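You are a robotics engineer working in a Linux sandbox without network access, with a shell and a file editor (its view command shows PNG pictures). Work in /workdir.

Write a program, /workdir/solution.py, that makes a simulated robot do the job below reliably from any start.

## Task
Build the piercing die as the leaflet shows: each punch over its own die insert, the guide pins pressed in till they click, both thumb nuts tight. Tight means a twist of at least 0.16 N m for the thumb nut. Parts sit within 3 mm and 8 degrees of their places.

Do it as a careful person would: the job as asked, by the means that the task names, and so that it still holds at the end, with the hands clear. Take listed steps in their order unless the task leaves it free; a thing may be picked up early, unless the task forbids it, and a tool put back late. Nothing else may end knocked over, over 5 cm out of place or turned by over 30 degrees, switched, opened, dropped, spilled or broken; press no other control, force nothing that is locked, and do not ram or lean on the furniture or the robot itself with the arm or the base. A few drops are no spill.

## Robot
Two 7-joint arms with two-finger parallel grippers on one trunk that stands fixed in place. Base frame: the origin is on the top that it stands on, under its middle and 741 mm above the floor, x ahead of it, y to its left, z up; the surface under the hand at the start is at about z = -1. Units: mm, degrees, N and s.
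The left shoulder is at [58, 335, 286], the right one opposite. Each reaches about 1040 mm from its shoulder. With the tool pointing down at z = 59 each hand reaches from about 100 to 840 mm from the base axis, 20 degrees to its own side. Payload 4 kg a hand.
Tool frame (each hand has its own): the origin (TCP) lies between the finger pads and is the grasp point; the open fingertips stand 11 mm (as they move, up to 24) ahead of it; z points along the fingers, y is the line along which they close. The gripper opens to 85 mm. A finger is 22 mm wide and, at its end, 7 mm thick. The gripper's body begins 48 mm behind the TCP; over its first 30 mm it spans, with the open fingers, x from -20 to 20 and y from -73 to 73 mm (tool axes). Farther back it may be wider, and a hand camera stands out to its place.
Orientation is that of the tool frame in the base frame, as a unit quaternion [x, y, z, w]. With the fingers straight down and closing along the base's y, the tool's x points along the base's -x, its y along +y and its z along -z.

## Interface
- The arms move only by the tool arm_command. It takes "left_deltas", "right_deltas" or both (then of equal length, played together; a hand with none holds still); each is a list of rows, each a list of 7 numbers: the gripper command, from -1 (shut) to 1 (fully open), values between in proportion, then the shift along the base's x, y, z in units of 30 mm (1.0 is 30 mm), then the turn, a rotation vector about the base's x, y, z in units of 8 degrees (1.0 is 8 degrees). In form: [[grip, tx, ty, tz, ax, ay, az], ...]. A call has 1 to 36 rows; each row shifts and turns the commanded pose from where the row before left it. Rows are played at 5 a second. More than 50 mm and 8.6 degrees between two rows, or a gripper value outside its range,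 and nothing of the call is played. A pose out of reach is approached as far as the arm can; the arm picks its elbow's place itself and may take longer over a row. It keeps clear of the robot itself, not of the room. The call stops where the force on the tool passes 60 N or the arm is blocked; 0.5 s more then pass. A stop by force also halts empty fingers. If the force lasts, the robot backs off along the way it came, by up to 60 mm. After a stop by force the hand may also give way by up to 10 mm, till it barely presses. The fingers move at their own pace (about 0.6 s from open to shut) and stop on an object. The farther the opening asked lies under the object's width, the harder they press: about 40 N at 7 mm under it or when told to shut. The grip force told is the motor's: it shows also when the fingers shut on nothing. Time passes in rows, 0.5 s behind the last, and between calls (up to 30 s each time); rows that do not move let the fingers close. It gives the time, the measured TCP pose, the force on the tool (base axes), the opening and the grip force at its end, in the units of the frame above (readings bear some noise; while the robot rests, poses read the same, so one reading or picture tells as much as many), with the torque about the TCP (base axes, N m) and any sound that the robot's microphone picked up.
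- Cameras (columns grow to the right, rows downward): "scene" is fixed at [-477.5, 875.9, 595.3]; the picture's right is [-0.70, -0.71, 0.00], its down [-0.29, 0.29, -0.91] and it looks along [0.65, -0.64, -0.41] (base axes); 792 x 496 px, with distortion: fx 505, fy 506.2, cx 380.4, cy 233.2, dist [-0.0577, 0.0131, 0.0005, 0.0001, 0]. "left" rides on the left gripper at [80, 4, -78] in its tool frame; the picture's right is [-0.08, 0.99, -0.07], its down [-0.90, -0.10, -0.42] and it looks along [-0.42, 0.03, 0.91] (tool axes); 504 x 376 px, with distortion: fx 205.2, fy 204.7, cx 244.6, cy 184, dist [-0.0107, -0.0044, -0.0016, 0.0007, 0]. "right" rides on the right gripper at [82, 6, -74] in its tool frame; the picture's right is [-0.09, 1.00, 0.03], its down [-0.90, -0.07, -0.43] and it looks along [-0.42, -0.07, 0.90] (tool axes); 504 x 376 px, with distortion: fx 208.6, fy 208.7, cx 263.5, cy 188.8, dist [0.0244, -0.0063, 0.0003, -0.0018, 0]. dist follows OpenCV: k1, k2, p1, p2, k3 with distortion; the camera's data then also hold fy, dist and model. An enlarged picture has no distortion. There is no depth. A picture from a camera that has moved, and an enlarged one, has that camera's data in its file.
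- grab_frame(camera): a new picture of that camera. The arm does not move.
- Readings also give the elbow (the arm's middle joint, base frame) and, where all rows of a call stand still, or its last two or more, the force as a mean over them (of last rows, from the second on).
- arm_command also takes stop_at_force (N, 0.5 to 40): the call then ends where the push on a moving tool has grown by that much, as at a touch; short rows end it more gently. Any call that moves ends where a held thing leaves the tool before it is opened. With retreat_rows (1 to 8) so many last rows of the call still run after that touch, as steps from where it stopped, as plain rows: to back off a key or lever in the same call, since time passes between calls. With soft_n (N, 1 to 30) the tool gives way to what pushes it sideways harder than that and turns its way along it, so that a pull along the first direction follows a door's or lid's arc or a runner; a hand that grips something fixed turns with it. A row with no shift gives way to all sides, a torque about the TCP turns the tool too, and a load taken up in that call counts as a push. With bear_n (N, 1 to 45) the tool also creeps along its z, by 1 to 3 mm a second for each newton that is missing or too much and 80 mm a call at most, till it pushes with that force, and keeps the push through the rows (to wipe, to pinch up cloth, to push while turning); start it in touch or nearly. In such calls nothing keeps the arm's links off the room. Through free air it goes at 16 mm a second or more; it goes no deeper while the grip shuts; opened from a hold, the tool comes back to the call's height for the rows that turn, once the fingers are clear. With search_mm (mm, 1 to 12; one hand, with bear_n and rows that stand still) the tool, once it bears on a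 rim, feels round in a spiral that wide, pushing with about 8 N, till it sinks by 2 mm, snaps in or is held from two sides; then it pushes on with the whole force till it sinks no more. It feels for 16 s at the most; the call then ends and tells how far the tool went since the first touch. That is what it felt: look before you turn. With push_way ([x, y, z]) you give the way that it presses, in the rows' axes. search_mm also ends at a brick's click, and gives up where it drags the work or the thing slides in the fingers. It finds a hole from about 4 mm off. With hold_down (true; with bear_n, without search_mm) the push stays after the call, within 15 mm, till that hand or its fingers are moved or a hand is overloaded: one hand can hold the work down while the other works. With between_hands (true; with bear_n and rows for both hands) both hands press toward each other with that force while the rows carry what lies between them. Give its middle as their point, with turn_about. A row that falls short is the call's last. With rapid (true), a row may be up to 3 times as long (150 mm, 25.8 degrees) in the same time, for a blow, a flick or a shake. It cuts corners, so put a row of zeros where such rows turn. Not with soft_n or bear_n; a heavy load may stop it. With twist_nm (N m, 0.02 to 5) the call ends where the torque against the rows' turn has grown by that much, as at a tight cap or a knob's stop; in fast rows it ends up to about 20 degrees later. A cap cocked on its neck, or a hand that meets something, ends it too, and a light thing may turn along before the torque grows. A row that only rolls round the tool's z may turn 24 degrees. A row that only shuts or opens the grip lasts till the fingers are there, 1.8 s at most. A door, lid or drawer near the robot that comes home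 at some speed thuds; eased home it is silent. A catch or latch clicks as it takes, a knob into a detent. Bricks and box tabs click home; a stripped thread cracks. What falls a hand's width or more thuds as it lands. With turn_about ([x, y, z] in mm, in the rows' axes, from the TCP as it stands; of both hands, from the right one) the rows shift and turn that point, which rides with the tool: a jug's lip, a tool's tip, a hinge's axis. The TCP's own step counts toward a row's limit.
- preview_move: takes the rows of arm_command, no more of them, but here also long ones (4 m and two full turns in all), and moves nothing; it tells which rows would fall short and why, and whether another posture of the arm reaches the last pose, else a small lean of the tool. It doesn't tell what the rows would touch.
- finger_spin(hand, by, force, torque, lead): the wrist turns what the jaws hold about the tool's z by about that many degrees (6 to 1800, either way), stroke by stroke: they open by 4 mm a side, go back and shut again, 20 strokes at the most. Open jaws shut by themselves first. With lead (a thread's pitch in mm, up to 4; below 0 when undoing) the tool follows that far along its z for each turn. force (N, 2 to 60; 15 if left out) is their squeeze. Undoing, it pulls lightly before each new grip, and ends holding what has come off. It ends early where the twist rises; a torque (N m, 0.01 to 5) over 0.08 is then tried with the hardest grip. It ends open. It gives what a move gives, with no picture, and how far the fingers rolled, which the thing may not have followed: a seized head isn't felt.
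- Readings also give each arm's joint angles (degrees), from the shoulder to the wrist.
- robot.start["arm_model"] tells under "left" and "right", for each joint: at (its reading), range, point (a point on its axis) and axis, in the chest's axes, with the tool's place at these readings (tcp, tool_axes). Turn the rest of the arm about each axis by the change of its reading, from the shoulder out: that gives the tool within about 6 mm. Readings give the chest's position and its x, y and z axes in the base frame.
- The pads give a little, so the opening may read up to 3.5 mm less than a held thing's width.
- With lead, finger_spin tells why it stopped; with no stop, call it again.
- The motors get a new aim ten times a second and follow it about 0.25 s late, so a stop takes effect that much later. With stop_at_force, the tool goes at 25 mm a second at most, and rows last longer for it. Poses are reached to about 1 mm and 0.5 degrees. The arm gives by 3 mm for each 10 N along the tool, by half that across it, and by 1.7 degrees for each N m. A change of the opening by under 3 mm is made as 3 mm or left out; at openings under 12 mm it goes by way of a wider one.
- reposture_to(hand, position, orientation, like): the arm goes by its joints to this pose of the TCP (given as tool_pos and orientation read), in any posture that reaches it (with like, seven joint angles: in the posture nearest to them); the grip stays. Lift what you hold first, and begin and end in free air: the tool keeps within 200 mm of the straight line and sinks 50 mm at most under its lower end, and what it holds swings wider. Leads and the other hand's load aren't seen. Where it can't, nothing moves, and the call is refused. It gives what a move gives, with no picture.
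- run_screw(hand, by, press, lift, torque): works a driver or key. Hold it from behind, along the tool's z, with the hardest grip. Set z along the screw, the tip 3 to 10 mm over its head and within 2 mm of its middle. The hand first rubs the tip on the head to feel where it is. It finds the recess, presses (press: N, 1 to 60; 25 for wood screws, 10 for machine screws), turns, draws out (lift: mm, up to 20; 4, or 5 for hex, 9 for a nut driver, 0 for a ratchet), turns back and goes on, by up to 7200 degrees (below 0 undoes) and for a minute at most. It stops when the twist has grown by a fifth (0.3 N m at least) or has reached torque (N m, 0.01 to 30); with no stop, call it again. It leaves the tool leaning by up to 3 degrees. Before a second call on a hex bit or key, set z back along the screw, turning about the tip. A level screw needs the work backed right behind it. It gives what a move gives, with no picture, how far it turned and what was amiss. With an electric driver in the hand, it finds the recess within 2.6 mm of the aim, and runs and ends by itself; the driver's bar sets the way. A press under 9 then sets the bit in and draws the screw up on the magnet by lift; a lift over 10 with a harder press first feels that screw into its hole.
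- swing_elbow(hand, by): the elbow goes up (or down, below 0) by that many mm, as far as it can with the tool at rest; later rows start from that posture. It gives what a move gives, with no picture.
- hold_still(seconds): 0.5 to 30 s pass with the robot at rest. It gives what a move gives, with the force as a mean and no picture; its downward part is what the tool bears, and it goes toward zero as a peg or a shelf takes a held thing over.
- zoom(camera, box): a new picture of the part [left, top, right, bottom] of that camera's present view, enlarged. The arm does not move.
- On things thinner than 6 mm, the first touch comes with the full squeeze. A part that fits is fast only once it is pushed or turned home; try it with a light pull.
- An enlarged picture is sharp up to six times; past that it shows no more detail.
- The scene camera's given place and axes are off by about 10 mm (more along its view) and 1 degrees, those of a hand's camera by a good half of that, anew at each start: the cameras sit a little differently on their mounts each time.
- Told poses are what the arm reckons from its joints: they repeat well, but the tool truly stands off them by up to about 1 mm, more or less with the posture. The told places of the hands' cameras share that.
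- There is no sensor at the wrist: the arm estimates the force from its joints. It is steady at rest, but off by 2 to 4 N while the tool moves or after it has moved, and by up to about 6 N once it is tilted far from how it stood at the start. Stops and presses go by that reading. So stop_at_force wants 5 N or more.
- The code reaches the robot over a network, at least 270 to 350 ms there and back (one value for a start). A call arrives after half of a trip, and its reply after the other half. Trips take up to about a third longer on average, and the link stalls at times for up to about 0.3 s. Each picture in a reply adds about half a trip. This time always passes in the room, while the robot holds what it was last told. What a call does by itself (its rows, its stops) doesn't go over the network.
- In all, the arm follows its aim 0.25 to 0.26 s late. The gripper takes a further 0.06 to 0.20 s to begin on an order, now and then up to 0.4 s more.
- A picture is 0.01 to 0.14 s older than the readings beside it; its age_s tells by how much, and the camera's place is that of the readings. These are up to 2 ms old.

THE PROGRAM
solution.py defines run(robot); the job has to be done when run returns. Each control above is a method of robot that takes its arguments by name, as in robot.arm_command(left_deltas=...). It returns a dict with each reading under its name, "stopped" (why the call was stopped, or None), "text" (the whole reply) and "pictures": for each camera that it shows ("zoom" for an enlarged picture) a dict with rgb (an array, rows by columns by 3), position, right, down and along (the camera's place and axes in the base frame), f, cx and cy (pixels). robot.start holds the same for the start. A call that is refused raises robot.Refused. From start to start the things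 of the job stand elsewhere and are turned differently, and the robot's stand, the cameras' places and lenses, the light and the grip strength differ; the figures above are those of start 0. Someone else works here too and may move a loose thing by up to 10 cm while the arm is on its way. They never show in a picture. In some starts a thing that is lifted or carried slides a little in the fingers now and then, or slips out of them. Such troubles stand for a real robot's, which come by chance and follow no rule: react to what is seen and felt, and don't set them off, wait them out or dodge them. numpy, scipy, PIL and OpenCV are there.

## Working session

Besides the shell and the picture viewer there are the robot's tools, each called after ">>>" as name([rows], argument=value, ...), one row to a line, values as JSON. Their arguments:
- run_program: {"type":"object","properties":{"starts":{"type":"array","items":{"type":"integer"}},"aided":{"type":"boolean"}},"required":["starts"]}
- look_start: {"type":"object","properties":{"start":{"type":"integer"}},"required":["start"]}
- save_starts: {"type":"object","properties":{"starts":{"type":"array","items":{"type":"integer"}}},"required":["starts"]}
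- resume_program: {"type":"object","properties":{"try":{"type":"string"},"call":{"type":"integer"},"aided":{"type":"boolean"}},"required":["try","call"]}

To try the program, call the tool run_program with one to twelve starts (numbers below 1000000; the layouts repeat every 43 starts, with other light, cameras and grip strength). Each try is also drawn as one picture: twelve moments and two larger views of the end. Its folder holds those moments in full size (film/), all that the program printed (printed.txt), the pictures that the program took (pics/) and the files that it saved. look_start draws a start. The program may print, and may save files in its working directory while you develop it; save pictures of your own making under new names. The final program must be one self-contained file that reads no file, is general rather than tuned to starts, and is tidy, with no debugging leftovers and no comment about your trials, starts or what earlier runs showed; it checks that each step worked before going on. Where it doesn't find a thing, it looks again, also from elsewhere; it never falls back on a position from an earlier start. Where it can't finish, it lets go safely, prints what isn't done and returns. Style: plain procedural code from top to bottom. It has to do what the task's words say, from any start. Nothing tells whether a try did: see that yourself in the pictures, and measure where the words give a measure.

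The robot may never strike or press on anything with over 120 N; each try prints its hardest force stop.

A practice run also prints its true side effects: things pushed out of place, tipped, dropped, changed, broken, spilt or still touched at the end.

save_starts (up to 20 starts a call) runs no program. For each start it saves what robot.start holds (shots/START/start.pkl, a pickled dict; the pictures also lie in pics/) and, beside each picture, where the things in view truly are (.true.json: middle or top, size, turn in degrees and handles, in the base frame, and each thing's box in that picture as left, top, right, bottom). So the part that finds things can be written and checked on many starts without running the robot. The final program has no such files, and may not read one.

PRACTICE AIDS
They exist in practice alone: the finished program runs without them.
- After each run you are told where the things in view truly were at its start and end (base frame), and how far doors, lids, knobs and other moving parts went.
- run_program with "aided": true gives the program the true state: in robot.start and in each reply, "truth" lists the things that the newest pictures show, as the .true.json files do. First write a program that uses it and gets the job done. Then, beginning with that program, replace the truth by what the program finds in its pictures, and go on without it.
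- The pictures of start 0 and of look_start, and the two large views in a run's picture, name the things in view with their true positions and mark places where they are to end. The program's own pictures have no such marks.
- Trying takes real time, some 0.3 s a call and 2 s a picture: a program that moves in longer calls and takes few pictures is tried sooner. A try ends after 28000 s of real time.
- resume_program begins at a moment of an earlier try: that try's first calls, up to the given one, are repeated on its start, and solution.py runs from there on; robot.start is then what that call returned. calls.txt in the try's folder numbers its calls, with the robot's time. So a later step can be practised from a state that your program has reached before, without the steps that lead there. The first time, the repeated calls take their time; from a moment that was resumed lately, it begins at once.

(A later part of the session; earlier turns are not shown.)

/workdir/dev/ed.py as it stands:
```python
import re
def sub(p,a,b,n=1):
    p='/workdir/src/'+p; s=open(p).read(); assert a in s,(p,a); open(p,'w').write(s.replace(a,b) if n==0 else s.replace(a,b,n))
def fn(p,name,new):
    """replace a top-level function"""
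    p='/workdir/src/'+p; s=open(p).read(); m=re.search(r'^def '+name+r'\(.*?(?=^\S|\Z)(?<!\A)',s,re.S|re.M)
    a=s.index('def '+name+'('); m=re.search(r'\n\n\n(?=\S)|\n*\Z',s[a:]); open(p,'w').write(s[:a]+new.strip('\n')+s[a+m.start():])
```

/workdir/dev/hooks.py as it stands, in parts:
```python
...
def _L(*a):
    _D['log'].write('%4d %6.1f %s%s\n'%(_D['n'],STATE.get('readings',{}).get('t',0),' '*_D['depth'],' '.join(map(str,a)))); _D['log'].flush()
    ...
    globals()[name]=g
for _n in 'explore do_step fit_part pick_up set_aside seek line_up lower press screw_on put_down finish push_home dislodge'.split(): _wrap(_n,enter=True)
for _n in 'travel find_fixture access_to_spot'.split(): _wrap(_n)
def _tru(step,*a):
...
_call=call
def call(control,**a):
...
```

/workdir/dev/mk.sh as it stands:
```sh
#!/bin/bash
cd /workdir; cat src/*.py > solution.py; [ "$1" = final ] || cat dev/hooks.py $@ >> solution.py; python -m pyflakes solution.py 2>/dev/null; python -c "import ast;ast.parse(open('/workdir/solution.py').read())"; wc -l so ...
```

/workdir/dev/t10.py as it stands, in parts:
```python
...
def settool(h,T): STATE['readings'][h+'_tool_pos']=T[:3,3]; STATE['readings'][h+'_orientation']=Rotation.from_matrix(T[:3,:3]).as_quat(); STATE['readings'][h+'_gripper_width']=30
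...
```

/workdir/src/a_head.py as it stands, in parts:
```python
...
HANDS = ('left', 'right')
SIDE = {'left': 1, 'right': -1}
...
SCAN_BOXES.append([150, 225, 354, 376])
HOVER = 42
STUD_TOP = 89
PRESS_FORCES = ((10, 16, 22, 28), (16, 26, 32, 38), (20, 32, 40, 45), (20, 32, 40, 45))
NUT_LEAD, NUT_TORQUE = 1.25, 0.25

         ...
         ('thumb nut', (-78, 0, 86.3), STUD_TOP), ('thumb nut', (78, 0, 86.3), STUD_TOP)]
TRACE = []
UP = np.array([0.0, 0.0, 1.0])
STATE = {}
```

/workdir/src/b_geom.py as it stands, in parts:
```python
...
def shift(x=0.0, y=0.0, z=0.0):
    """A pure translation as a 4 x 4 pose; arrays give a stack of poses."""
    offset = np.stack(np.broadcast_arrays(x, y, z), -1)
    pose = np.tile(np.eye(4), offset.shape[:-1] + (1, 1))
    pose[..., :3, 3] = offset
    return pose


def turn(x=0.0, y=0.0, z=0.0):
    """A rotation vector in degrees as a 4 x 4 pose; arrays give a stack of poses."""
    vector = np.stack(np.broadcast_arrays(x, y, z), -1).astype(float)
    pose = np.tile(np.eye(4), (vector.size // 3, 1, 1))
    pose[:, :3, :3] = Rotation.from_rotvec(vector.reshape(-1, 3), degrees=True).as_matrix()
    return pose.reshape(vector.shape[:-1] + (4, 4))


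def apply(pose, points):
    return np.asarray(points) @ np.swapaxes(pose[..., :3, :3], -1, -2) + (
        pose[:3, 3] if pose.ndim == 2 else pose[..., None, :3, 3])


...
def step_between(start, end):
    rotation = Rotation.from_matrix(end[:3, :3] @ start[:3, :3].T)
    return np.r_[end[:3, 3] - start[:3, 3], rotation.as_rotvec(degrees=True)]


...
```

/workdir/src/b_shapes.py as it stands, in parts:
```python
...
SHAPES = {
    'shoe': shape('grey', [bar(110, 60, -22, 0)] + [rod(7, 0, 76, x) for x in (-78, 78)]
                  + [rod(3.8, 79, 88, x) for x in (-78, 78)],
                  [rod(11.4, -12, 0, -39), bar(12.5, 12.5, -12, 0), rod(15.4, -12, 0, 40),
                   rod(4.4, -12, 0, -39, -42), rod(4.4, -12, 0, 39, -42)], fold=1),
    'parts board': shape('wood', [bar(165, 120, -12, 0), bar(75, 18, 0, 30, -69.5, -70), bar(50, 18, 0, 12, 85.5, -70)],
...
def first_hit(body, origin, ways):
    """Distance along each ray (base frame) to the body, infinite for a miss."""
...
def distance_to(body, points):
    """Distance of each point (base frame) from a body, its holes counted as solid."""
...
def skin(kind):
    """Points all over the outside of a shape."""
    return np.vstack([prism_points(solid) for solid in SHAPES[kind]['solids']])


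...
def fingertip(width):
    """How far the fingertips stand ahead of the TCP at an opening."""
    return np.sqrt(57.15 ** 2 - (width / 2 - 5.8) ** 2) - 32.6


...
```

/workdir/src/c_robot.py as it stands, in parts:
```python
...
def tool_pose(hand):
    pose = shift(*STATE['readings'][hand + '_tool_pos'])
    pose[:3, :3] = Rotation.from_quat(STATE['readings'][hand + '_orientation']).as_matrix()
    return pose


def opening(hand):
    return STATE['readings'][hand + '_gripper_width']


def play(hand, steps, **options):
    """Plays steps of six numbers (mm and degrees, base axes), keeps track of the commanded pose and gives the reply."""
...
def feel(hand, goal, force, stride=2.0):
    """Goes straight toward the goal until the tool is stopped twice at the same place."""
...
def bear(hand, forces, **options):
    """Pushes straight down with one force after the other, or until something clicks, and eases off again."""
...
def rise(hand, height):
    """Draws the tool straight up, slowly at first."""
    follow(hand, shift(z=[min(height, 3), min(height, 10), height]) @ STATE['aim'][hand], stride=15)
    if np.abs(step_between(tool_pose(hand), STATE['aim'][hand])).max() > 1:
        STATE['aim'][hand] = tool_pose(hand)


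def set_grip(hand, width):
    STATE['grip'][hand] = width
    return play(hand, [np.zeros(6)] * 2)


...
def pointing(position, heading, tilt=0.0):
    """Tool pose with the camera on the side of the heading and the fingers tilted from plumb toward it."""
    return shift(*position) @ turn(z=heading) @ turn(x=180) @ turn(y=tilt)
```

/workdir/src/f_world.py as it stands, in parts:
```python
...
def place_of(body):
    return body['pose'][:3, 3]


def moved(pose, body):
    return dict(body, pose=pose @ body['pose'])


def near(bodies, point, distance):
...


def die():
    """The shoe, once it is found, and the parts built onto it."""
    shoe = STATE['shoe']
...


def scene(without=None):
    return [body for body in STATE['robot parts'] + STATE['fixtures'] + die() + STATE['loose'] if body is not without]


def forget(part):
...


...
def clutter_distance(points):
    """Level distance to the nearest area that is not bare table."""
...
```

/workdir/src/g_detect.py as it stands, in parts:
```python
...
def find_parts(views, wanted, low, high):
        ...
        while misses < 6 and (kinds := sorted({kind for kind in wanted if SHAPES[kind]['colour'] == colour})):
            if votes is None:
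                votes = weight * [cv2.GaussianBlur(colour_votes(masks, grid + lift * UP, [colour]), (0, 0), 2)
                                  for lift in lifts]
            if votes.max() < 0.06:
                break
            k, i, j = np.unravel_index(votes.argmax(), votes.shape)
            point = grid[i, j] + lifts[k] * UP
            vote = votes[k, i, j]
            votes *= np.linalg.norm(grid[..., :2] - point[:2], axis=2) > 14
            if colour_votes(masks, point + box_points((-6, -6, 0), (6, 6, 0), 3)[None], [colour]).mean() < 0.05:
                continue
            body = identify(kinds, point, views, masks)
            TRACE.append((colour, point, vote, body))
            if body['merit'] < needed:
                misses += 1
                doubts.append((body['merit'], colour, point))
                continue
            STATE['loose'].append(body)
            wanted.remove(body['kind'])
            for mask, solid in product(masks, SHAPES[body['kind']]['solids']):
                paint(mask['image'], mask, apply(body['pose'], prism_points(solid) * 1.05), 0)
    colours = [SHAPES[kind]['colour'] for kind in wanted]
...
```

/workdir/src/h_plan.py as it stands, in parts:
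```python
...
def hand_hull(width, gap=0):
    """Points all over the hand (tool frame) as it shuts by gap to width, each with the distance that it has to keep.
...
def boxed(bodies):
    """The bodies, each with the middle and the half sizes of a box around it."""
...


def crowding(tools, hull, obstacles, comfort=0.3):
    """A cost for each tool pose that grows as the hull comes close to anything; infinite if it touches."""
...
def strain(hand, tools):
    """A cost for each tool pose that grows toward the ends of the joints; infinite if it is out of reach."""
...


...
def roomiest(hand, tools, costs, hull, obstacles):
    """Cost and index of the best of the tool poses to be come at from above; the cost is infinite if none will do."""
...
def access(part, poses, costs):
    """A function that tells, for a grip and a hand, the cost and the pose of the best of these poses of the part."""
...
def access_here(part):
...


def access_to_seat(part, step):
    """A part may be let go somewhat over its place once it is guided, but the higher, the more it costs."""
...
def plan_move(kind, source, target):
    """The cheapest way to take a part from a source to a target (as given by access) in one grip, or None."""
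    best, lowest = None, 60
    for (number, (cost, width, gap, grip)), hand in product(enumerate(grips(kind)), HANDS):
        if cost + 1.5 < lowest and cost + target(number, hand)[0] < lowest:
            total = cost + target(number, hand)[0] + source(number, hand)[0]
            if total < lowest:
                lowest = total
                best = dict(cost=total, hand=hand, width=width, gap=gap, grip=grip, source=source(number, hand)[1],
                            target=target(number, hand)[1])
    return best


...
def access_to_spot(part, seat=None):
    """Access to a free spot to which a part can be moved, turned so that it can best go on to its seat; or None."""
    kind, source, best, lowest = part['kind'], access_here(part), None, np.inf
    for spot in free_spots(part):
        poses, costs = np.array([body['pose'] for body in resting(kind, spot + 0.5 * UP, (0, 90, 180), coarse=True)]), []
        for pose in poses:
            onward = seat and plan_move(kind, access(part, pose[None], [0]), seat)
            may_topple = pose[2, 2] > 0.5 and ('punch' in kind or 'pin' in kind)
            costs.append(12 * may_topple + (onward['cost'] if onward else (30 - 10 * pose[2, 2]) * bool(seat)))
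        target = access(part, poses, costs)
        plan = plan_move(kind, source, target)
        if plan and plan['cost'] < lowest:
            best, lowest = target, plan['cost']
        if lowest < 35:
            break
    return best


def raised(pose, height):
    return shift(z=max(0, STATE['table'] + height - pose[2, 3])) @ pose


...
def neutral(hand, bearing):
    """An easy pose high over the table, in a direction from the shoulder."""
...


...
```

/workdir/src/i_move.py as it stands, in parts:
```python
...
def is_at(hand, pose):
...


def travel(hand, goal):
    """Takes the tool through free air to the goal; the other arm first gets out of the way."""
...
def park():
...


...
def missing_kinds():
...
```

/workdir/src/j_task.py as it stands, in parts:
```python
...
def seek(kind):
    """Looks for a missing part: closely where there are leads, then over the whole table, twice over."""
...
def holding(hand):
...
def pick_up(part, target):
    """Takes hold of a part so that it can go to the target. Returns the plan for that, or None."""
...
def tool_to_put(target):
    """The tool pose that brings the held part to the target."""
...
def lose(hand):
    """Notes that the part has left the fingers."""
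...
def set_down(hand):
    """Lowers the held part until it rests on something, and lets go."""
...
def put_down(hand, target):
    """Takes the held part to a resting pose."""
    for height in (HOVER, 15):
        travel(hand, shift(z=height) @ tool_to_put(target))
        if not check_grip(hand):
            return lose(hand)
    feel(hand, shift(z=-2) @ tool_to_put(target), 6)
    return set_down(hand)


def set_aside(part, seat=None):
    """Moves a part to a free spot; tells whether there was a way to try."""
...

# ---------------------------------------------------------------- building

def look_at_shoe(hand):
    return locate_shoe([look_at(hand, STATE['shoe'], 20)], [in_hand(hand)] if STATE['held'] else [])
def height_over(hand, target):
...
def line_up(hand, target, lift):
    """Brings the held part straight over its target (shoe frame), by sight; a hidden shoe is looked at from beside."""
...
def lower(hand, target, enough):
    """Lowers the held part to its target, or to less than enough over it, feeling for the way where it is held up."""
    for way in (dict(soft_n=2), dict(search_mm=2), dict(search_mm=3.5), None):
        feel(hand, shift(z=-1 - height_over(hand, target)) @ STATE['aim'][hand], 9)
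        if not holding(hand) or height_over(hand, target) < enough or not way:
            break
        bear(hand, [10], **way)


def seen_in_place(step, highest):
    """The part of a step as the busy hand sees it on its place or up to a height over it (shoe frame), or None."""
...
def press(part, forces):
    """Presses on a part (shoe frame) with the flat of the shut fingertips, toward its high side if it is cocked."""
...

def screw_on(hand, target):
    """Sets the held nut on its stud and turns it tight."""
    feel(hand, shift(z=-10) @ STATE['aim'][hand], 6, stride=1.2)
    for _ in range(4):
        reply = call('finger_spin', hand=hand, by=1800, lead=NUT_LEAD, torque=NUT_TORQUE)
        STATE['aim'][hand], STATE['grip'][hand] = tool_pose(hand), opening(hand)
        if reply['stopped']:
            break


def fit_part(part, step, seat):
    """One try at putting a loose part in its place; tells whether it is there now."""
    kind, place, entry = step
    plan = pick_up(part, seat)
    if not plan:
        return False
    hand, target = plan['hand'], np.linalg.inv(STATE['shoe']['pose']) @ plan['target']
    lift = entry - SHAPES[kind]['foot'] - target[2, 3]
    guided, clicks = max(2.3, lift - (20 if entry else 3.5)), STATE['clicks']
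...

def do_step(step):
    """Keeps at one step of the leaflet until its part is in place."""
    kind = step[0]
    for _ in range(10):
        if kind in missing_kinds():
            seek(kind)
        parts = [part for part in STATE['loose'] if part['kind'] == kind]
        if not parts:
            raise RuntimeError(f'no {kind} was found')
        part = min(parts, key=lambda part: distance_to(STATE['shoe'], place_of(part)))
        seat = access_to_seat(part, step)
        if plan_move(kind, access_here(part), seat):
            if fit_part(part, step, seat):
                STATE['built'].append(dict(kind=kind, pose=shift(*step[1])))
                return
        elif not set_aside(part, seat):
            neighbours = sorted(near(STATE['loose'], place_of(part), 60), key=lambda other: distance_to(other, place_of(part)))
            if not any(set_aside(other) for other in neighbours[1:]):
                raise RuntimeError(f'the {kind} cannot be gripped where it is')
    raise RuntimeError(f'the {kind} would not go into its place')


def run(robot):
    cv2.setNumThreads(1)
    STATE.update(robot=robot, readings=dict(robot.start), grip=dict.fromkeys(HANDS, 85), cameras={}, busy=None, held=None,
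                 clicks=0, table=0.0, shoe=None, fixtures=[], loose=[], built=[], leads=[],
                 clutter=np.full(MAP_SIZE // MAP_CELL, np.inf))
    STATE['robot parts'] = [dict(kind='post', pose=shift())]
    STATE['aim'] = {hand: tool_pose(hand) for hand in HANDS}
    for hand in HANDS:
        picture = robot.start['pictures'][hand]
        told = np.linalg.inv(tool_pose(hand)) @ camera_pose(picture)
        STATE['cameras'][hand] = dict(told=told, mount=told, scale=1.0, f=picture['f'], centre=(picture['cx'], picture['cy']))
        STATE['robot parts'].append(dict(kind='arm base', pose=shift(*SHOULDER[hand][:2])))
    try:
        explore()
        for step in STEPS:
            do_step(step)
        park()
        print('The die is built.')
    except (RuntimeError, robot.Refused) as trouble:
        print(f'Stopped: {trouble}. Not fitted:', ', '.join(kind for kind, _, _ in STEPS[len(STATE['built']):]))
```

```bash
cd /workdir && cat > /tmp/e.py <<'E'
exec(open('/workdir/dev/ed.py').read())
sub('h_plan.py',"costs.append(12 * may_topple","costs.append(40 * may_topple")
sub('h_plan.py',"best, lowest = None, 60\n","best, lowest = None, 75\n")
sub('h_plan.py',"def raised(",'''def plan_shove(part):
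    """How the shut fingers can best push a part toward more room: cost, hand, the tool's first pose and its shift."""
    others = near(scene(part), place_of(part), 200) + STATE['robot parts']
    points, obstacles = apply(part['pose'], skin(part['kind'])), boxed(others)
    core, plans = 0.7 * points + 0.3 * place_of(part), [(np.inf, None, None, None)]
    for bearing, hand in product(range(0, 360, 15), HANDS):
        way = turn(z=bearing)[:3, 0]
        path = core + np.linspace(0, SHOVE * way, 6)[:, None]
        if min(distance_to(other, path).min() for other in others) == 0 or clutter_distance(path[-1]).min() < 20:
            continue
        room = np.mean([min(distance_to(other, place_of(part) + SHOVE * way + z * UP) for other in others) for z in (10, 80)])
        behind = place_of(part) + (((points - place_of(part)) @ way).min() - 14) * way
        tools = np.array([pointing((*behind[:2], points[:, 2].min() + 3 + 0.19 * abs(tilt)), bearing + heading, tilt)
                          for heading in range(0, 360, 90) for tilt in (0, 25, -25, 45, -45)]) @ shift(z=-fingertip(0))
        ends = shift(*SHOVE * way) @ tools
        costs = crowding(ends, hand_hull(0), obstacles) + strain(hand, ends) + 8 * tools[:, 2, 2] - room / 3
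        cost, index = roomiest(hand, tools, costs, hand_hull(0), obstacles + boxed([part]))
        plans.append((cost, hand, tools[index], SHOVE * way))
    return min(plans, key=lambda plan: plan[0])


def raised(''')
sub('a_head.py',"HOVER = 42","HOVER, SHOVE = 42, 50")
sub('j_task.py',"""

# ---------------------------------------------------------------- building""",'''

def shove(part):
    """Pushes a part that cannot be gripped a little way along; tells whether there was a way to try."""
    _, hand, tool, way = plan_shove(part)
    if hand and travel(hand, shift(z=HOVER) @ tool):
        set_grip(hand, 0)
        feel(hand, tool, 8, stride=3)
        if is_at(hand, tool):
            feel(hand, shift(*way) @ tool, 8, stride=3)
        rise(hand, HOVER)
        set_grip(hand, 60)
        STATE['leads'] = [place_of(part) + way]
        forget(part)
    return bool(hand)


def make_room(part, seat):
    """Gets a part out of a place from which it cannot go to its seat, if need be by moving what is next to it."""
    neighbours = sorted(near(STATE['loose'], place_of(part), 45), key=lambda other: distance_to(other, place_of(part)))
    if not (set_aside(part, seat) or any(set_aside(other) for other in neighbours[1:]) or shove(part)):
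        raise RuntimeError(f'the {part["kind"]} cannot be gripped where it is')


# ---------------------------------------------------------------- building''')
fn('j_task.py','screw_on','''
def spin(hand, sense, **options):
    """Turns the nut between the fingers until the robot stops by itself; gives its reason and the degrees rolled."""
    rolled = 0
    for _ in range(5):
        reply = call('finger_spin', hand=hand, by=1800 * sense, lead=NUT_LEAD * sense, **options)
        STATE['aim'][hand], STATE['grip'][hand] = tool_pose(hand), opening(hand)
        rolled += abs(reply.get('fingers rolled', 0))
        if reply['stopped']:
            break
    return reply['stopped'] or '', rolled


def screw_on(hand):
    """Sets the held nut on its stud and tells whether it ran down and got tight; if not, it is taken off again."""
    feel(hand, shift(z=-10) @ STATE['aim'][hand], 6, stride=1.2)
    total = 0
    for _ in range(2):
        reason, rolled = spin(hand, 1, torque=NUT_TORQUE)
        total += rolled
        if 'torque asked for' in reason and total > NUT_RUN:
            return True
    spin(hand, -1)
    set_grip(hand, 0)
    return False
''')
sub('a_head.py',"NUT_LEAD, NUT_TORQUE = 1.25, 0.25","NUT_LEAD, NUT_TORQUE, NUT_RUN = 1.25, 0.25, 1300")
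fn('j_task.py','fit_part','''
def put_in(plan, step):
    """Takes the held part so far into its place that it is guided there; tells whether that worked."""
    kind, _, entry = step
    hand, target = plan['hand'], np.linalg.inv(STATE['shoe']['pose']) @ plan['target']
    lift = entry - SHAPES[kind]['foot'] - target[2, 3]
    guided = max(2.3, lift - (20 if entry else 3.5))
    for _ in range(3):
        if line_up(hand, target, lift):
            if screw_on(hand) if kind == 'thumb nut' else lower(hand, target, 2 if entry else guided) < guided:
                return True
        if not holding(hand):
            break
        rise(hand, max(0, lift + 10 - height_over(hand, target)))
    return False


def fit_part(part, step, seat):
    """One try at putting a loose part in its place; tells whether it is seen there in the end."""
    kind, place, entry = step
    plan, clicks = pick_up(part, seat), STATE['clicks']
    if not plan:
        return False
    if not put_in(plan, step):
        put_down(plan['hand'], plan['source'])
        return False
    highest = height_over(plan['hand'], shift(*place))
    lose(plan['hand'])
    seen = seen_in_place(step, highest)
    for forces in ((8, 14),) if entry else PRESS_FORCES:
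        silent = kind == 'guide pin' and STATE['clicks'] == clicks
        if seen and (silent or place_of(seen)[2] > place[2] + (2 if entry else 1.3)) and abs(place[0]) < 70:
            press(seen, forces)
            seen = seen_in_place(step, highest)
    if seen and abs(place_of(seen)[2] - place[2]) > (5 if kind == 'thumb nut' else 2.4):
        STATE['loose'].append(moved(STATE['shoe']['pose'], seen))
        return False
    return bool(seen)
''')
sub('j_task.py','''feeling for the way where it is held up."""
    for way''','''feeling for the way where it is held up.

    Tells how high over the target it ends.
    """
    for way''')
sub('j_task.py',"""        bear(hand, [10], **way)
""","""        bear(hand, [10], **way)
    return height_over(hand, target)
""")
sub('j_task.py',"""        travel(hand, shift(z=height) @ tool_to_put(target))
        if not check_grip""","""        if holding(hand):
            travel(hand, shift(z=height) @ tool_to_put(target))
        if not check_grip""")
fn('j_task.py','do_step','''
def do_step(step):
    """Keeps at one step of the leaflet until its part is in place; whatever else lies on the shoe is taken off first."""
    kind = step[0]
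    for _ in range(14):
        if kind in missing_kinds():
            seek(kind)
        parts = [part for part in STATE['loose'] if part['kind'] == kind]
        if not parts:
            raise RuntimeError(f'no {kind} was found')
        part = min(parts, key=lambda part: distance_to(STATE['shoe'], place_of(part)))
        strays = [other for other in STATE['loose'] if other is not part and is_over_shoe(other)]
        seat = access_to_seat(part, step)
        if strays:
            make_room(strays[0], None)
        elif not plan_move(kind, access_here(part), seat):
            make_room(part, seat)
        elif fit_part(part, step, seat):
            STATE['built'].append(dict(kind=kind, pose=shift(*step[1])))
            return
    raise RuntimeError(f'the {kind} would not go into its place')


def stand_clear():
    """Sets down whatever is still held and takes the hands away from the work."""
    try:
        if STATE['busy'] and holding(STATE['busy']):
            set_down(STATE['busy'])
        park()
    except (RuntimeError, STATE['robot'].Refused) as trouble:
        print(f'The hands may not be clear: {trouble}.')
''')
sub('j_task.py',"""        park()
        print('The die is built.')""","""        print('The die is built.')""")
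sub('j_task.py',"""STEPS[len(STATE['built']):]))
""","""STEPS[len(STATE['built']):]))
    finally:
        stand_clear()
""")
sub('f_world.py',"def scene(",'''def is_over_shoe(body):
    return np.isfinite(first_hit(STATE['shoe'], place_of(body) + 150 * UP, -UP))


def scene(''')
sub('a_head.py',"TRACE = []\n","")
sub('g_detect.py',"            vote = votes[k, i, j]\n","")
sub('g_detect.py',"            TRACE.append((colour, point, vote, body))\n","")
E
python /tmp/e.py; sed -i "s/finish push_home dislodge/shove/; s/'travel find_fixture access_to_spot'/'travel find_fixture access_to_spot plan_shove spin'/" dev/hooks.py
cat > dev/tq.py <<'E'

def _torque_test():
    for k,x in enumerate((-78,78)):
        top=apply(STATE['shoe']['pose'],(x,0,86.3+21))
        tools=np.array([pointing(top,h) for h in range(0,360,15)])
        (cost,i),hand=min((roomiest(h,tools,np.zeros(24),hand_hull(29,12),boxed(scene())[:3]),h) for h in HANDS)
        T=np.linalg.inv(STATE['shoe']['pose'])@tools[i]
        travel(hand,shift(z=42)@tools[i]); set_grip(hand,45); look_at_shoe(hand); travel(hand,STATE['shoe']['pose']@T); r=set_grip(hand,0)
        r=_call('hold_still',seconds=1); m0=r[hand+'_ft_torque'][2]; h0=tool_pose(hand); out=[]
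        for j in range(16):
            play(hand,[np.r_[0,0,0,0,0,-(0.7 if j<8 else 3)]]); r=call('hold_still',seconds=0.6); m=r[hand+'_ft_torque'][2]-m0
            out.append('%.1f:%.2f'%(-step_between(h0,tool_pose(hand))[5],m))
            if abs(m)>(0.45,1.2)[k]: break
        _L('TORQUE m0 %.2f'%m0,*out); set_grip(hand,45); rise(hand,42)
_run0=_run
def _run(robot):
    _run0(robot)
    if len(STATE['built'])==19: _torque_test()
E
cat > /tmp/a.py <<'E'
import sys; sys.path.insert(0,'/workdir/dev')
from t10 import *
for s,X in ((0,(461,505,17)),(7,(90,-7,2))):
    STATE.update(pickle.load(open(f'/workdir/dev/world{s}.pkl','rb'))); STATE['readings']={}
    for h in HANDS: settool(h,neutral(h,60*SIDE[h]))
    p=near(STATE['loose'],np.array(X),3)[0]; t=time.time(); print(plan_shove(p),time.time()-t,[is_over_shoe(b) for b in STATE['loose'][:2]+die()])
E
python /tmp/a.py; dev/mk.sh dev/tq.py; head -c 1500 dev/fake.py
```

```text
(np.float64(-15.67791014991596), 'left', array([[  0.  ,   1.  ,   0.  , 460.68],
       [  0.91,  -0.  ,  -0.42, 487.43],
       [ -0.42,   0.  ,  -0.91,  39.47],
       [  0.  ,   0.  ,   0.  ,   1.  ]]), array([ 0., 50.,  0.])) 0.16199469566345215 [np.False_, np.False_, np.True_]
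(np.float64(2.016106863670643), 'left', array([[  0.35,  -0.87,  -0.35, 111.5 ],
       [ -0.61,  -0.5 ,   0.61, -44.41],
       [ -0.71,   0.  ,  -0.71,  24.68],
       [  0.  ,   0.  ,   0.  ,   1.  ]]), array([-25. ,  43.3,   0. ])) 0.37262701988220215 [np.False_, np.False_, np.True_]
1769 solution.py
"""dry run with a kinematic fake robot and blank pictures, to catch plain errors"""
exec(open('lib.py').read())
class R:
    class Refused(Exception): pass
    def __init__(s):
        s.start=pickle.load(open('/workdir/shots/0/start.pkl','rb')); s.T={h:st_tool(s.start,h) for h in HANDS}; s.w=dict.fromkeys(HANDS,85); s.t=0
    def rep(s,**k):
        r=dict(stopped=None,text='',t=s.t,**k)
        for h in HANDS: r.update({h+'_tool_pos':s.T[h][:3,3].round(1).tolist(),h+'_orientation':Rotation.from_matrix(s.T[h][:3,:3]).as_quat(),h+'_gripper_width':s.w[h],h+'_ft_force':[0,0,0],h+'_ft_torque':[0,0,0]})
        return r
    def arm_command(s,**k):
        for h in HANDS:
            for r in k.get(h+'_deltas',[]):
                st=np.array(r[1:])*(30,30,30,8,8,8); assert np.linalg.norm(st[:3])<=50 and np.linalg.norm(st[3:])<=8.6; s.T[h]=nudged(s.T[h],st); s.w[h]=(r[0]+1)*42.5; s.t+=.2
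        s.t+=.9; return s.rep()
    def reposture_to(s,hand,position,orientation,like):
        s.T[hand]=st_tool({'a_tool_pos':position,'a_orientation':orientation},'a'); s.t+=6; return s.rep()
    def finger_spin(s,**k): return s.rep()
    def zoom(s,camera,box):
        P=s.T[camera]@STATE['cameras'][camera]['told']; s.t+=.6; assert 0<=box[0]<box[2]<=504 and 0<=box[1]<box[3]<=376
        return s.rep(pictures=dict(zoom=dict(rgb=np.random.randint(100,104,(376,504,3),np.uint8),position=P[:3,3],right=P[:3,0],down=P[:3,1],along=P[:3,2],f=205,cx=250,cy=188)))
exec(open('hooks.py').read()); os.chdir(
```

```bash
cd /workdir && cat > /tmp/e.py <<'E'
exec(open('/workdir/dev/ed.py').read())
sub('h_plan.py',"""    return min(plans, key=lambda plan: plan[0])
""","""    plans = sorted((plan for plan in plans if np.isfinite(plan[0])), key=lambda plan: plan[0])
    for plan in plans[:8]:
        there = access(part, shift(*plan[3]) @ part['pose'][None], [0])
        if plan_move(part['kind'], there, there):
            return plan[1:]
    return plans[0][1:] if plans else (None, None, None)
""")
sub('h_plan.py',"[(np.inf, None, None, None)]","[]")
sub('h_plan.py',"more room: cost, hand, the tool's first pose and its shift.","more room: the hand, its first pose and its shift.")
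sub('j_task.py',"_, hand, tool, way = plan_shove","hand, tool, way = plan_shove")
fn('j_task.py','screw_on','''
def screw_on(hand, step):
    """Sets the held nut on its stud and tells whether it ran down and got tight; if not, it is taken off again."""
    feel(hand, shift(z=-10) @ STATE['aim'][hand], 6, stride=1.2)
    total = 0
    for _ in range(2):
        reason, rolled = spin(hand, 1, torque=NUT_TORQUE)
        total += rolled
        if opening(hand) < STATE['held']['width'] + 5:
            return False
        if 'torque asked for' in reason:
            seen = seen_in_place(step, 10)
            if place_of(seen)[2] < step[1][2] + (5 if total > NUT_RUN else 2) if seen else total > NUT_RUN:
                return True
    spin(hand, -1)
    set_grip(hand, 0)
    return False
''')
sub('j_task.py',"""        if opening(hand) < STATE['held']['width'] + 5:
            return False
""","""        if opening(hand) < STATE['held']['width'] - 5:
            return False
""")
sub('j_task.py',"def spin(",'''def bring_home(step, highest, clicks):
    """Presses on a part until it is seen in its place, a pin until it also clicks; tells whether it is there."""
    kind, place, entry = step
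    seen = seen_in_place(step, highest)
    for forces in ((8, 14),) if entry else PRESS_FORCES:
        silent = kind == 'guide pin' and STATE['clicks'] == clicks
        if seen and (silent or place_of(seen)[2] > place[2] + (2 if entry else 1.3)) and abs(place[0]) < 70:
            press(seen, forces)
            seen = seen_in_place(step, highest)
    if seen and abs(place_of(seen)[2] - place[2]) > 2.4:
        STATE['loose'].append(moved(STATE['shoe']['pose'], seen))
        return False
    return bool(seen)


def spin(''')
fn('j_task.py','fit_part','''
def fit_part(part, step, seat):
    """One try at putting a loose part in its place; tells whether it is there now."""
    plan, clicks = pick_up(part, seat), STATE['clicks']
    if not plan:
        return False
    if not put_in(plan, step):
        put_down(plan['hand'], plan['source'])
        return False
    highest = height_over(plan['hand'], shift(*step[1]))
    lose(plan['hand'])
    return step[0] == 'thumb nut' or bring_home(step, highest, clicks)
''')
E
python /tmp/e.py; python /tmp/a.py | grep -o "array(\[[^[]*\]))\ .*"; dev/mk.sh dev/tq.py; rm -rf runs/00[2-4]* runs/007* runs/008* runs/009* runs/010*
```

```text
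array([ 0., 50.,  0.])) 0.22249078750610352 [np.False_, np.False_, np.True_]
array([-12.94,  48.3 ,   0.  ])) 1.2188591957092285 [np.False_, np.False_, np.True_]
1783 solution.py
grep: warning: stray \ before white space
```

>>> run_program(starts=[0,1,3,7,9,12,15,18], aided=true)

```text
start 0: the program ran to its end; ended at 753 s after 426 calls; force stops 0; side effects: none; picture: runs/017_start0/film.png
truly, at the start (base frame, mm): die shoe middle [287.0, 269.0, 54.0], turned -136.0 degrees; small round die insert middle [178.0, 593.0, 22.0], turned -71.0 degrees; small round piercing punch middle [117.0, 425.0, 25.0], turned -39.0 degrees; square die insert middle [307.0, 451.0, 22.0], turned -19.0 degrees; square piercing punch middle [250.0, 468.0, 37.0], turned -82.0 degrees; large round die insert middle [253.0, 527.0, 22.0], turned 126.0 degrees; large round piercing punch middle [229.0, 418.0, 25.0], turned 126.0 degrees; pillar spacer middle [106.0, 620.0, 7.0], turned -87.0 degrees; urethane spring middle [227.0, 667.0, 23.0], turned -71.0 degrees; pillar spacer middle [218.0, 548.0, 19.0], turned -80.0 degrees; urethane spring middle [395.0, 669.0, 23.0], turned 13.0 degrees; stripper plate middle [325.0, -131.0, 23.0], turned -78.0 degrees; punch holder plate middle [395.0, -128.0, 24.0], turned 100.0 degrees; backing plate middle [485.0, -119.0, 23.0], turned 76.0 degrees; guide pin middle [462.0, 504.0, 18.0], turned -132.0 degrees; thumb nut middle [254.0, -211.0, 18.0], turned -50.0 degrees
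truly, at the end (base frame, mm): die shoe middle [287.0, 269.0, 54.0], turned -136.0 degrees; small round die insert middle [315.0, 296.0, 20.0], turned 145.0 degrees; small round piercing punch middle [117.0, 425.0, 25.0], turned -39.0 degrees; square die insert middle [287.0, 269.0, 20.0], turned -136.0 degrees; square piercing punch middle [256.0, 484.0, 37.0], turned -76.0 degrees; large round die insert middle [258.0, 241.0, 20.0], turned 41.0 degrees; large round piercing punch middle [229.0, 418.0, 25.0], turned 126.0 degrees; pillar spacer middle [106.0, 620.0, 7.0], turned -87.0 degrees; urethane spring middle [213.0, 680.0, 23.0], turned -65.0 degrees; pillar collar middle [74.0, -52.0, 5.0], turned 81.0 degrees; pillar spacer middle [216.0, 560.0, 19.0], turned -75.0 degrees; urethane spring middle [379.0, 698.0, 23.0], turned 18.0 degrees; pillar collar middle [85.0, -203.0, 5.0], turned 13.0 degrees; stripper plate middle [325.0, -131.0, 23.0], turned -78.0 degrees; punch holder plate middle [395.0, -128.0, 24.0], turned 100.0 degrees; backing plate middle [485.0, -119.0, 23.0], turned 76.0 degrees
Stopped: the guide pin would not go into its place. Not fitted: guide pin, guide pin, spacer, spacer, stripper plate, spring, spring, holder plate, small punch, square punch, large punch, collar, collar, backing plate, thumb nut, thumb nut

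start 1: the program ran to its end; ended at 270 s after 164 calls; force stops 0; side effects: none; picture: runs/017_start1/film.png
truly, at the start (base frame, mm): die shoe middle [276.0, -94.0, 49.0], turned 98.0 degrees; small round die insert middle [174.0, 268.0, 5.0], turned 30.0 degrees; small round piercing punch middle [151.0, 152.0, 21.0], turned -4.0 degrees; square die insert middle [260.0, 265.0, 17.0], turned 100.0 degrees; square piercing punch middle [312.0, 192.0, 33.0], turned -88.0 degrees; large round die insert middle [307.0, 296.0, 17.0], turned 66.0 degrees; large round piercing punch middle [302.0, 142.0, 21.0], turned -178.0 degrees; pillar spacer middle [189.0, 364.0, 14.0], turned -68.0 degrees; urethane spring middle [467.0, 183.0, 19.0], turned -44.0 degrees; pillar collar middle [218.0, -281.0, 1.0], turned 171.0 degrees; pillar spacer middle [254.0, 150.0, 8.0], turned 180.0 degrees; urethane spring middle [553.0, 232.0, 7.0], turned -80.0 degrees; pillar collar middle [275.0, -393.0, 13.0], turned -150.0 degrees; stripper plate middle [452.0, -443.0, 18.0], turned 82.0 degrees; punch holder plate middle [533.0, -437.0, 19.0], turned -108.0 degrees; backing plate middle [361.0, -431.0, 18.0], turned 81.0 degrees
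truly, at the end (base frame, mm): die shoe middle [276.0, -94.0, 49.0], turned 98.0 degrees; small round die insert middle [174.0, 268.0, 5.0], turned 30.0 degrees; small round piercing punch middle [151.0, 152.0, 21.0], turned -4.0 degrees; square die insert middle [260.0, 265.0, 17.0], turned 100.0 degrees; square piercing punch middle [312.0, 192.0, 33.0], turned -88.0 degrees; large round die insert middle [307.0, 296.0, 17.0], turned 66.0 degrees; large round piercing punch middle [302.0, 142.0, 21.0], turned -178.0 degrees; pillar spacer middle [189.0, 364.0, 14.0], turned -68.0 degrees; urethane spring middle [467.0, 183.0, 19.0], turned -44.0 degrees; pillar collar middle [218.0, -281.0, 1.0], turned 171.0 degrees; pillar spacer middle [254.0, 150.0, 8.0], turned 180.0 degrees; urethane spring middle [553.0, 232.0, 7.0], turned -80.0 degrees; pillar collar middle [275.0, -393.0, 13.0], turned -150.0 degrees; stripper plate middle [452.0, -443.0, 18.0], turned 82.0 degrees; punch holder plate middle [533.0, -437.0, 19.0], turned -108.0 degrees; backing plate middle [361.0, -431.0, 18.0], turned 81.0 degrees
Stopped: the small insert would not go into its place. Not fitted: small insert, square insert, large insert, guide pin, guide pin, spacer, spacer, stripper plate, spring, spring, holder plate, small punch, square punch, large punch, collar, collar, backing plate, thumb nut, thumb nut

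start 3: the program ran to its end; ended at 684 s after 397 calls; force stops 0; side effects: none; picture: runs/017_start3/film.png
truly, at the start (base frame, mm): die shoe middle [269.0, -54.0, 48.0], turned 170.0 degrees; small round piercing punch middle [128.0, 186.0, 19.0], turned -114.0 degrees; square die insert middle [257.0, 327.0, 16.0], turned -106.0 degrees; square piercing punch middle [244.0, 183.0, 19.0], turned 14.0 degrees; large round die insert middle [233.0, -311.0, 16.0], turned 55.0 degrees; large round piercing punch middle [361.0, 214.0, 31.0], turned 0.0 degrees; pillar spacer middle [359.0, 349.0, 13.0], turned 128.0 degrees; urethane spring middle [189.0, 340.0, 17.0], turned -166.0 degrees; pillar collar middle [94.0, -258.0, -1.0], turned 163.0 degrees; pillar spacer middle [172.0, 179.0, 6.0], turned 112.0 degrees; urethane spring middle [443.0, 335.0, 17.0], turned -82.0 degrees; pillar collar middle [201.0, -402.0, -1.0], turned -14.0 degrees; stripper plate middle [319.0, -365.0, 17.0], turned 102.0 degrees; punch holder plate middle [471.0, -413.0, 18.0], turned 77.0 degrees; backing plate middle [414.0, -371.0, 17.0], turned 84.0 degrees; guide pin middle [295.0, 389.0, 12.0], turned -147.0 degrees
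truly, at the end (base frame, mm): die shoe middle [269.0, -54.0, 48.0], turned 170.0 degrees; small round die insert middle [307.0, -61.0, 14.0], turned -59.0 degrees; small round piercing punch middle [128.0, 186.0, 19.0], turned -114.0 degrees; square die insert middle [269.0, -54.0, 14.0], turned 170.0 degrees; square piercing punch middle [244.0, 183.0, 19.0], turned 14.0 degrees; large round die insert middle [230.0, -48.0, 14.0], turned 89.0 degrees; large round piercing punch middle [361.0, 214.0, 31.0], turned 0.0 degrees; pillar spacer middle [359.0, 349.0, 13.0], turned 128.0 degrees; urethane spring middle [189.0, 340.0, 17.0], turned -166.0 degrees; pillar collar middle [94.0, -258.0, -1.0], turned 163.0 degrees; pillar spacer middle [172.0, 179.0, 6.0], turned 112.0 degrees; urethane spring middle [443.0, 335.0, 17.0], turned -82.0 degrees; pillar collar middle [201.0, -402.0, -1.0], turned -14.0 degrees; stripper plate middle [319.0, -365.0, 17.0], turned 102.0 degrees; punch holder plate middle [471.0, -413.0, 18.0], turned 77.0 degrees; backing plate middle [414.0, -371.0, 17.0], turned 84.0 degrees
Stopped: the guide pin would not go into its place. Not fitted: guide pin, spacer, spacer, stripper plate, spring, spring, holder plate, small punch, square punch, large punch, collar, collar, backing plate, thumb nut, thumb nut

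start 7: the program ran to its end; ended at 1387 s after 819 calls; force stops 0; side effects: none; picture: runs/017_start7/film.png
truly, at the start (base frame, mm): die shoe middle [271.0, 142.0, 51.0], turned -153.0 degrees; small round die insert middle [108.0, 420.0, 7.0], turned 36.0 degrees; small round piercing punch middle [149.0, 656.0, 34.0], turned 23.0 degrees; square die insert middle [244.0, 558.0, 19.0], turned 101.0 degrees; square piercing punch middle [256.0, 480.0, 34.0], turned 169.0 degrees; large round die insert middle [303.0, 417.0, 7.0], turned 59.0 degrees; large round piercing punch middle [290.0, 568.0, 34.0], turned -102.0 degrees; pillar spacer middle [153.0, 607.0, 16.0], turned 162.0 degrees; urethane spring middle [188.0, 672.0, 20.0], turned 108.0 degrees; pillar collar middle [244.0, -36.0, 14.0], turned 29.0 degrees; pillar spacer middle [102.0, 561.0, 4.0], turned -3.0 degrees; urethane spring middle [427.0, 707.0, 20.0], turned -66.0 degrees; pillar collar middle [90.0, -7.0, 2.0], turned 41.0 degrees; stripper plate middle [392.0, -106.0, 20.0], turned -93.0 degrees; punch holder plate middle [491.0, -77.0, 21.0], turned 98.0 degrees; backing plate middle [330.0, -126.0, 20.0], turned -89.0 degrees
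truly, at the end (base frame, mm): die shoe middle [271.0, 142.0, 51.0], turned -153.0 degrees; small round die insert middle [306.0, 160.0, 17.0], turned -130.0 degrees; small round piercing punch middle [306.0, 160.0, 62.0], turned 22.0 degrees; square die insert middle [272.0, 142.0, 17.0], turned 27.0 degrees; square piercing punch middle [272.0, 142.0, 62.0], turned 117.0 degrees; large round die insert middle [236.0, 124.0, 17.0], turned 41.0 degrees; large round piercing punch middle [236.0, 124.0, 62.0], turned -104.0 degrees; pillar spacer middle [202.0, 107.0, 26.0], turned 64.0 degrees; urethane spring middle [341.0, 178.0, 54.0], turned 112.0 degrees; pillar spacer middle [341.0, 178.0, 26.0], turned -131.0 degrees; urethane spring middle [202.0, 107.0, 54.0], turned -162.0 degrees; pillar collar middle [202.0, 107.0, 83.0], turned 32.0 degrees; stripper plate middle [272.0, 143.0, 38.0], turned -153.0 degrees; punch holder plate middle [271.0, 143.0, 72.0], turned -153.0 degrees; backing plate middle [272.0, 142.0, 93.0], turned 27.0 degrees; guide pin middle [287.0, 197.0, 21.0], turned 52.0 degrees
y", line 1623, in put_in
    if screw_on(hand) if kind == 'thumb nut' else lower(hand, target, 2 if entry else guided) < guided:
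       ~~~~~~~~^^^^^^
  File "solution.py", line 1725, in g
    try: r=f(*a,**k)
           ~^^^^^^^^
TypeError: screw_on() missing 1 required positional argument: 'step'

start 9: the program ran to its end; ended at 927 s after 507 calls; force stops 7, the hardest at 66 N; side effects: none; picture: runs/017_start9/film.png
truly, at the start (base frame, mm): die shoe middle [377.0, 58.0, 46.0], turned 0.0 degrees; small round die insert middle [326.0, 365.0, 14.0], turned 43.0 degrees; small round piercing punch middle [251.0, 380.0, 29.0], turned -166.0 degrees; square die insert middle [303.0, 433.0, 14.0], turned 140.0 degrees; square piercing punch middle [383.0, 308.0, 29.0], turned 136.0 degrees; large round die insert middle [405.0, 183.0, 2.0], turned 71.0 degrees; large round piercing punch middle [317.0, 192.0, 17.0], turned 140.0 degrees; pillar spacer middle [228.0, 446.0, -1.0], turned -117.0 degrees; urethane spring middle [451.0, 293.0, 15.0], turned 1.0 degrees; pillar spacer middle [176.0, 270.0, -1.0], turned 7.0 degrees; urethane spring middle [356.0, 422.0, 15.0], turned -128.0 degrees; pillar collar middle [211.0, -218.0, -3.0], turned 71.0 degrees; stripper plate middle [428.0, -364.0, 15.0], turned -97.0 degrees; punch holder plate middle [335.0, -360.0, 16.0], turned 82.0 degrees; backing plate middle [260.0, -391.0, 15.0], turned -91.0 degrees; guide pin middle [433.0, 424.0, 10.0], turned -106.0 degrees
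truly, at the end (base frame, mm): die shoe middle [377.0, 58.0, 46.0], turned 0.0 degrees; small round die insert middle [338.0, 58.0, 12.0], turned -6.0 degrees; small round piercing punch middle [251.0, 380.0, 29.0], turned -166.0 degrees; square die insert middle [377.0, 58.0, 12.0], turned -180.0 degrees; square piercing punch middle [383.0, 308.0, 29.0], turned 136.0 degrees; large round die insert middle [417.0, 59.0, 12.0], turned 160.0 degrees; large round piercing punch middle [317.0, 192.0, 17.0], turned 140.0 degrees; pillar spacer middle [228.0, 446.0, -1.0], turned -117.0 degrees; urethane spring middle [451.0, 293.0, 15.0], turned 1.0 degrees; pillar collar middle [76.0, -209.0, -3.0], turned 71.0 degrees; pillar spacer middle [176.0, 270.0, -1.0], turned 7.0 degrees; urethane spring middle [356.0, 422.0, 15.0], turned -128.0 degrees; stripper plate middle [428.0, -364.0, 15.0], turned -97.0 degrees; punch holder plate middle [335.0, -360.0, 16.0], turned 82.0 degrees; backing plate middle [260.0, -391.0, 15.0], turned -91.0 degrees; guide pin middle [338.0, 16.0, 16.0], turned -26.0 degrees
Stopped: the guide pin would not go into its place. Not fitted: guide pin, spacer, spacer, stripper plate, spring, spring, holder plate, small punch, square punch, large punch, collar, collar, backing plate, thumb nut, thumb nut

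start 12: the program ran to its end; ended at 1357 s after 751 calls; force stops 0; side effects: none; picture: runs/017_start12/film.png
truly, at the start (base frame, mm): die shoe middle [299.0, -169.0, 47.0], turned -157.0 degrees; small round die insert middle [206.0, 316.0, 3.0], turned 102.0 degrees; small round piercing punch middle [235.0, 113.0, 18.0], turned 152.0 degrees; square die insert middle [301.0, 333.0, 15.0], turned 16.0 degrees; square piercing punch middle [322.0, 131.0, 30.0], turned -1.0 degrees; large round die insert middle [188.0, -426.0, 15.0], turned -142.0 degrees; large round piercing punch middle [379.0, 95.0, 18.0], turned -32.0 degrees; pillar spacer middle [196.0, 197.0, 0.0], turned 111.0 degrees; urethane spring middle [171.0, -358.0, 16.0], turned 3.0 degrees; pillar spacer middle [471.0, 319.0, 12.0], turned 167.0 degrees; urethane spring middle [494.0, 231.0, 16.0], turned 122.0 degrees; pillar collar middle [313.0, 236.0, 10.0], turned 117.0 degrees; stripper plate middle [413.0, -477.0, 16.0], turned 61.0 degrees; punch holder plate middle [320.0, -462.0, 17.0], turned 74.0 degrees; backing plate middle [245.0, -436.0, 16.0], turned -104.0 degrees; guide pin middle [559.0, 305.0, 11.0], turned 156.0 degrees
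truly, at the end (base frame, mm): die shoe middle [299.0, -169.0, 47.0], turned -157.0 degrees; small round die insert middle [335.0, -154.0, 13.0], turned 70.0 degrees; small round piercing punch middle [335.0, -154.0, 58.0], turned 114.0 degrees; square die insert middle [299.0, -169.0, 13.0], turned -67.0 degrees; square piercing punch middle [299.0, -169.0, 58.0], turned -67.0 degrees; large round die insert middle [262.0, -185.0, 14.0], turned -173.0 degrees; large round piercing punch middle [262.0, -185.0, 58.0], turned 154.0 degrees; pillar spacer middle [371.0, -139.0, 22.0], turned 149.0 degrees; urethane spring middle [371.0, -140.0, 50.0], turned -75.0 degrees; pillar collar middle [371.0, -139.0, 79.0], turned -111.0 degrees; pillar spacer middle [227.0, -199.0, 22.0], turned 40.0 degrees; urethane spring middle [227.0, -200.0, 50.0], turned 115.0 degrees; pillar collar middle [227.0, -199.0, 79.0], turned 125.0 degrees; stripper plate middle [299.0, -169.0, 34.0], turned -157.0 degrees; punch holder plate middle [299.0, -169.0, 68.0], turned -157.0 degrees; backing plate middle [299.0, -169.0, 89.0], turned -157.0 degrees
y", line 1623, in put_in
    if screw_on(hand) if kind == 'thumb nut' else lower(hand, target, 2 if entry else guided) < guided:
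       ~~~~~~~~^^^^^^
  File "solution.py", line 1725, in g
    try: r=f(*a,**k)
           ~^^^^^^^^
TypeError: screw_on() missing 1 required positional argument: 'step'

start 15: the program ran to its end; ended at 1735 s after 1040 calls; force stops 0; side effects: none; picture: runs/017_start15/film.png
truly, at the start (base frame, mm): die shoe middle [340.0, -196.0, 50.0], turned -13.0 degrees; small round die insert middle [174.0, 191.0, 6.0], turned 91.0 degrees; small round piercing punch middle [362.0, 98.0, 34.0], turned 25.0 degrees; square die insert middle [260.0, 204.0, 18.0], turned -109.0 degrees; square piercing punch middle [223.0, 174.0, 34.0], turned 163.0 degrees; large round die insert middle [324.0, -581.0, 18.0], turned 50.0 degrees; large round piercing punch middle [285.0, 14.0, 5.0], turned 26.0 degrees; pillar spacer middle [486.0, 165.0, 15.0], turned 150.0 degrees; urethane spring middle [244.0, 43.0, 20.0], turned -167.0 degrees; pillar spacer middle [316.0, 147.0, 15.0], turned -152.0 degrees; urethane spring middle [526.0, 75.0, 20.0], turned -17.0 degrees; pillar collar middle [240.0, -437.0, 1.0], turned -132.0 degrees; stripper plate middle [394.0, -547.0, 19.0], turned 93.0 degrees; punch holder plate middle [524.0, -502.0, 20.0], turned 93.0 degrees; backing plate middle [460.0, -526.0, 19.0], turned 96.0 degrees; guide pin middle [481.0, 221.0, 14.0], turned -135.0 degrees
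truly, at the end (base frame, mm): die shoe middle [341.0, -196.0, 50.0], turned -13.0 degrees; small round die insert middle [303.0, -188.0, 16.0], turned 98.0 degrees; small round piercing punch middle [303.0, -188.0, 62.0], turned -24.0 degrees; square die insert middle [341.0, -196.0, 16.0], turned 167.0 degrees; square piercing punch middle [341.0, -197.0, 62.0], turned 167.0 degrees; large round die insert middle [380.0, -205.0, 16.0], turned 53.0 degrees; large round piercing punch middle [380.0, -205.0, 62.0], turned 65.0 degrees; pillar spacer middle [417.0, -214.0, 25.0], turned 99.0 degrees; pillar collar middle [417.0, -214.0, 82.0], turned -29.0 degrees; pillar spacer middle [265.0, -179.0, 25.0], turned -158.0 degrees; urethane spring middle [417.0, -213.0, 54.0], turned 120.0 degrees; stripper plate middle [341.0, -197.0, 37.0], turned -13.0 degrees; punch holder plate middle [341.0, -197.0, 71.0], turned -13.0 degrees; backing plate middle [341.0, -197.0, 93.0], turned 167.0 degrees; guide pin middle [294.0, -229.0, 20.0], turned 14.0 degrees; thumb nut middle [210.0, -567.0, 2.0], turned 41.0 degrees
y", line 1623, in put_in
    if screw_on(hand) if kind == 'thumb nut' else lower(hand, target, 2 if entry else guided) < guided:
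       ~~~~~~~~^^^^^^
  File "solution.py", line 1725, in g
    try: r=f(*a,**k)
           ~^^^^^^^^
TypeError: screw_on() missing 1 required positional argument: 'step'

start 18: the program ran to its end; ended at 1179 s after 626 calls; force stops 0; side effects: none; picture: runs/017_start18/film.png
truly, at the start (base frame, mm): die shoe middle [242.0, 82.0, 52.0], turned 160.0 degrees; small round die insert middle [156.0, 349.0, 20.0], turned 81.0 degrees; small round piercing punch middle [175.0, 405.0, 36.0], turned 15.0 degrees; square die insert middle [277.0, 250.0, 8.0], turned 179.0 degrees; square piercing punch middle [217.0, 410.0, 36.0], turned 60.0 degrees; large round die insert middle [340.0, 397.0, 20.0], turned 30.0 degrees; large round piercing punch middle [346.0, 324.0, 36.0], turned -92.0 degrees; pillar spacer middle [194.0, 253.0, 9.0], turned -43.0 degrees; urethane spring middle [427.0, 524.0, 22.0], turned -159.0 degrees; pillar collar middle [174.0, -267.0, 4.0], turned 157.0 degrees; pillar spacer middle [89.0, 421.0, 5.0], turned 30.0 degrees; urethane spring middle [472.0, 332.0, 22.0], turned -60.0 degrees; stripper plate middle [478.0, -307.0, 21.0], turned -82.0 degrees; punch holder plate middle [405.0, -295.0, 22.0], turned 96.0 degrees; backing plate middle [334.0, -326.0, 21.0], turned -92.0 degrees; guide pin middle [396.0, 476.0, 16.0], turned 27.0 degrees
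truly, at the end (base frame, mm): die shoe middle [242.0, 82.0, 52.0], turned 160.0 degrees; square piercing punch middle [219.0, 411.0, 36.0], turned 61.0 degrees; large round die insert middle [204.0, 95.0, 18.0], turned -38.0 degrees; large round piercing punch middle [346.0, 324.0, 36.0], turned -92.0 degrees; urethane spring middle [169.0, 108.0, 56.0], turned 109.0 degrees; urethane spring middle [315.0, 56.0, 56.0], turned 73.0 degrees; stripper plate middle [242.0, 82.0, 39.0], turned 160.0 degrees; punch holder plate middle [242.0, 82.0, 73.0], turned 160.0 degrees; backing plate middle [334.0, -326.0, 21.0], turned -92.0 degrees; guide pin middle [293.0, 108.0, 22.0], turned -22.0 degrees; thumb nut middle [195.0, -389.0, 4.0], turned -15.0 degrees; guide pin middle [219.0, 134.0, 22.0], turned -22.0 degrees; thumb nut middle [189.0, -340.0, 4.0], turned 22.0 degrees; orange t-shirt middle [143.0, 724.0, 38.0], its own corners (two of the hem, then the upper outer ends) [[34.0, 711.0, 5.0], [158.0, 738.0, -1.0], [60.0, 609.0, 8.0], [57.0, 782.0, -1.0]], the middle of its top edge [263.0, 719.0, 3.0], 13% lying open; shop rag middle [473.0, 855.0, 168.0], its own corners [[416.0, 914.0, 160.0], [484.0, 934.0, 161.0], [595.0, 856.0, 186.0], [447.0, 730.0, 162.0]], 53% lying open; die parts board middle [313.0, 410.0, 18.0], turned -83.0 degrees
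Stopped: the square punch cannot be gripped where it is. Not fitted: square punch, large punch, collar, collar, backing plate, thumb nut, thumb nut
```

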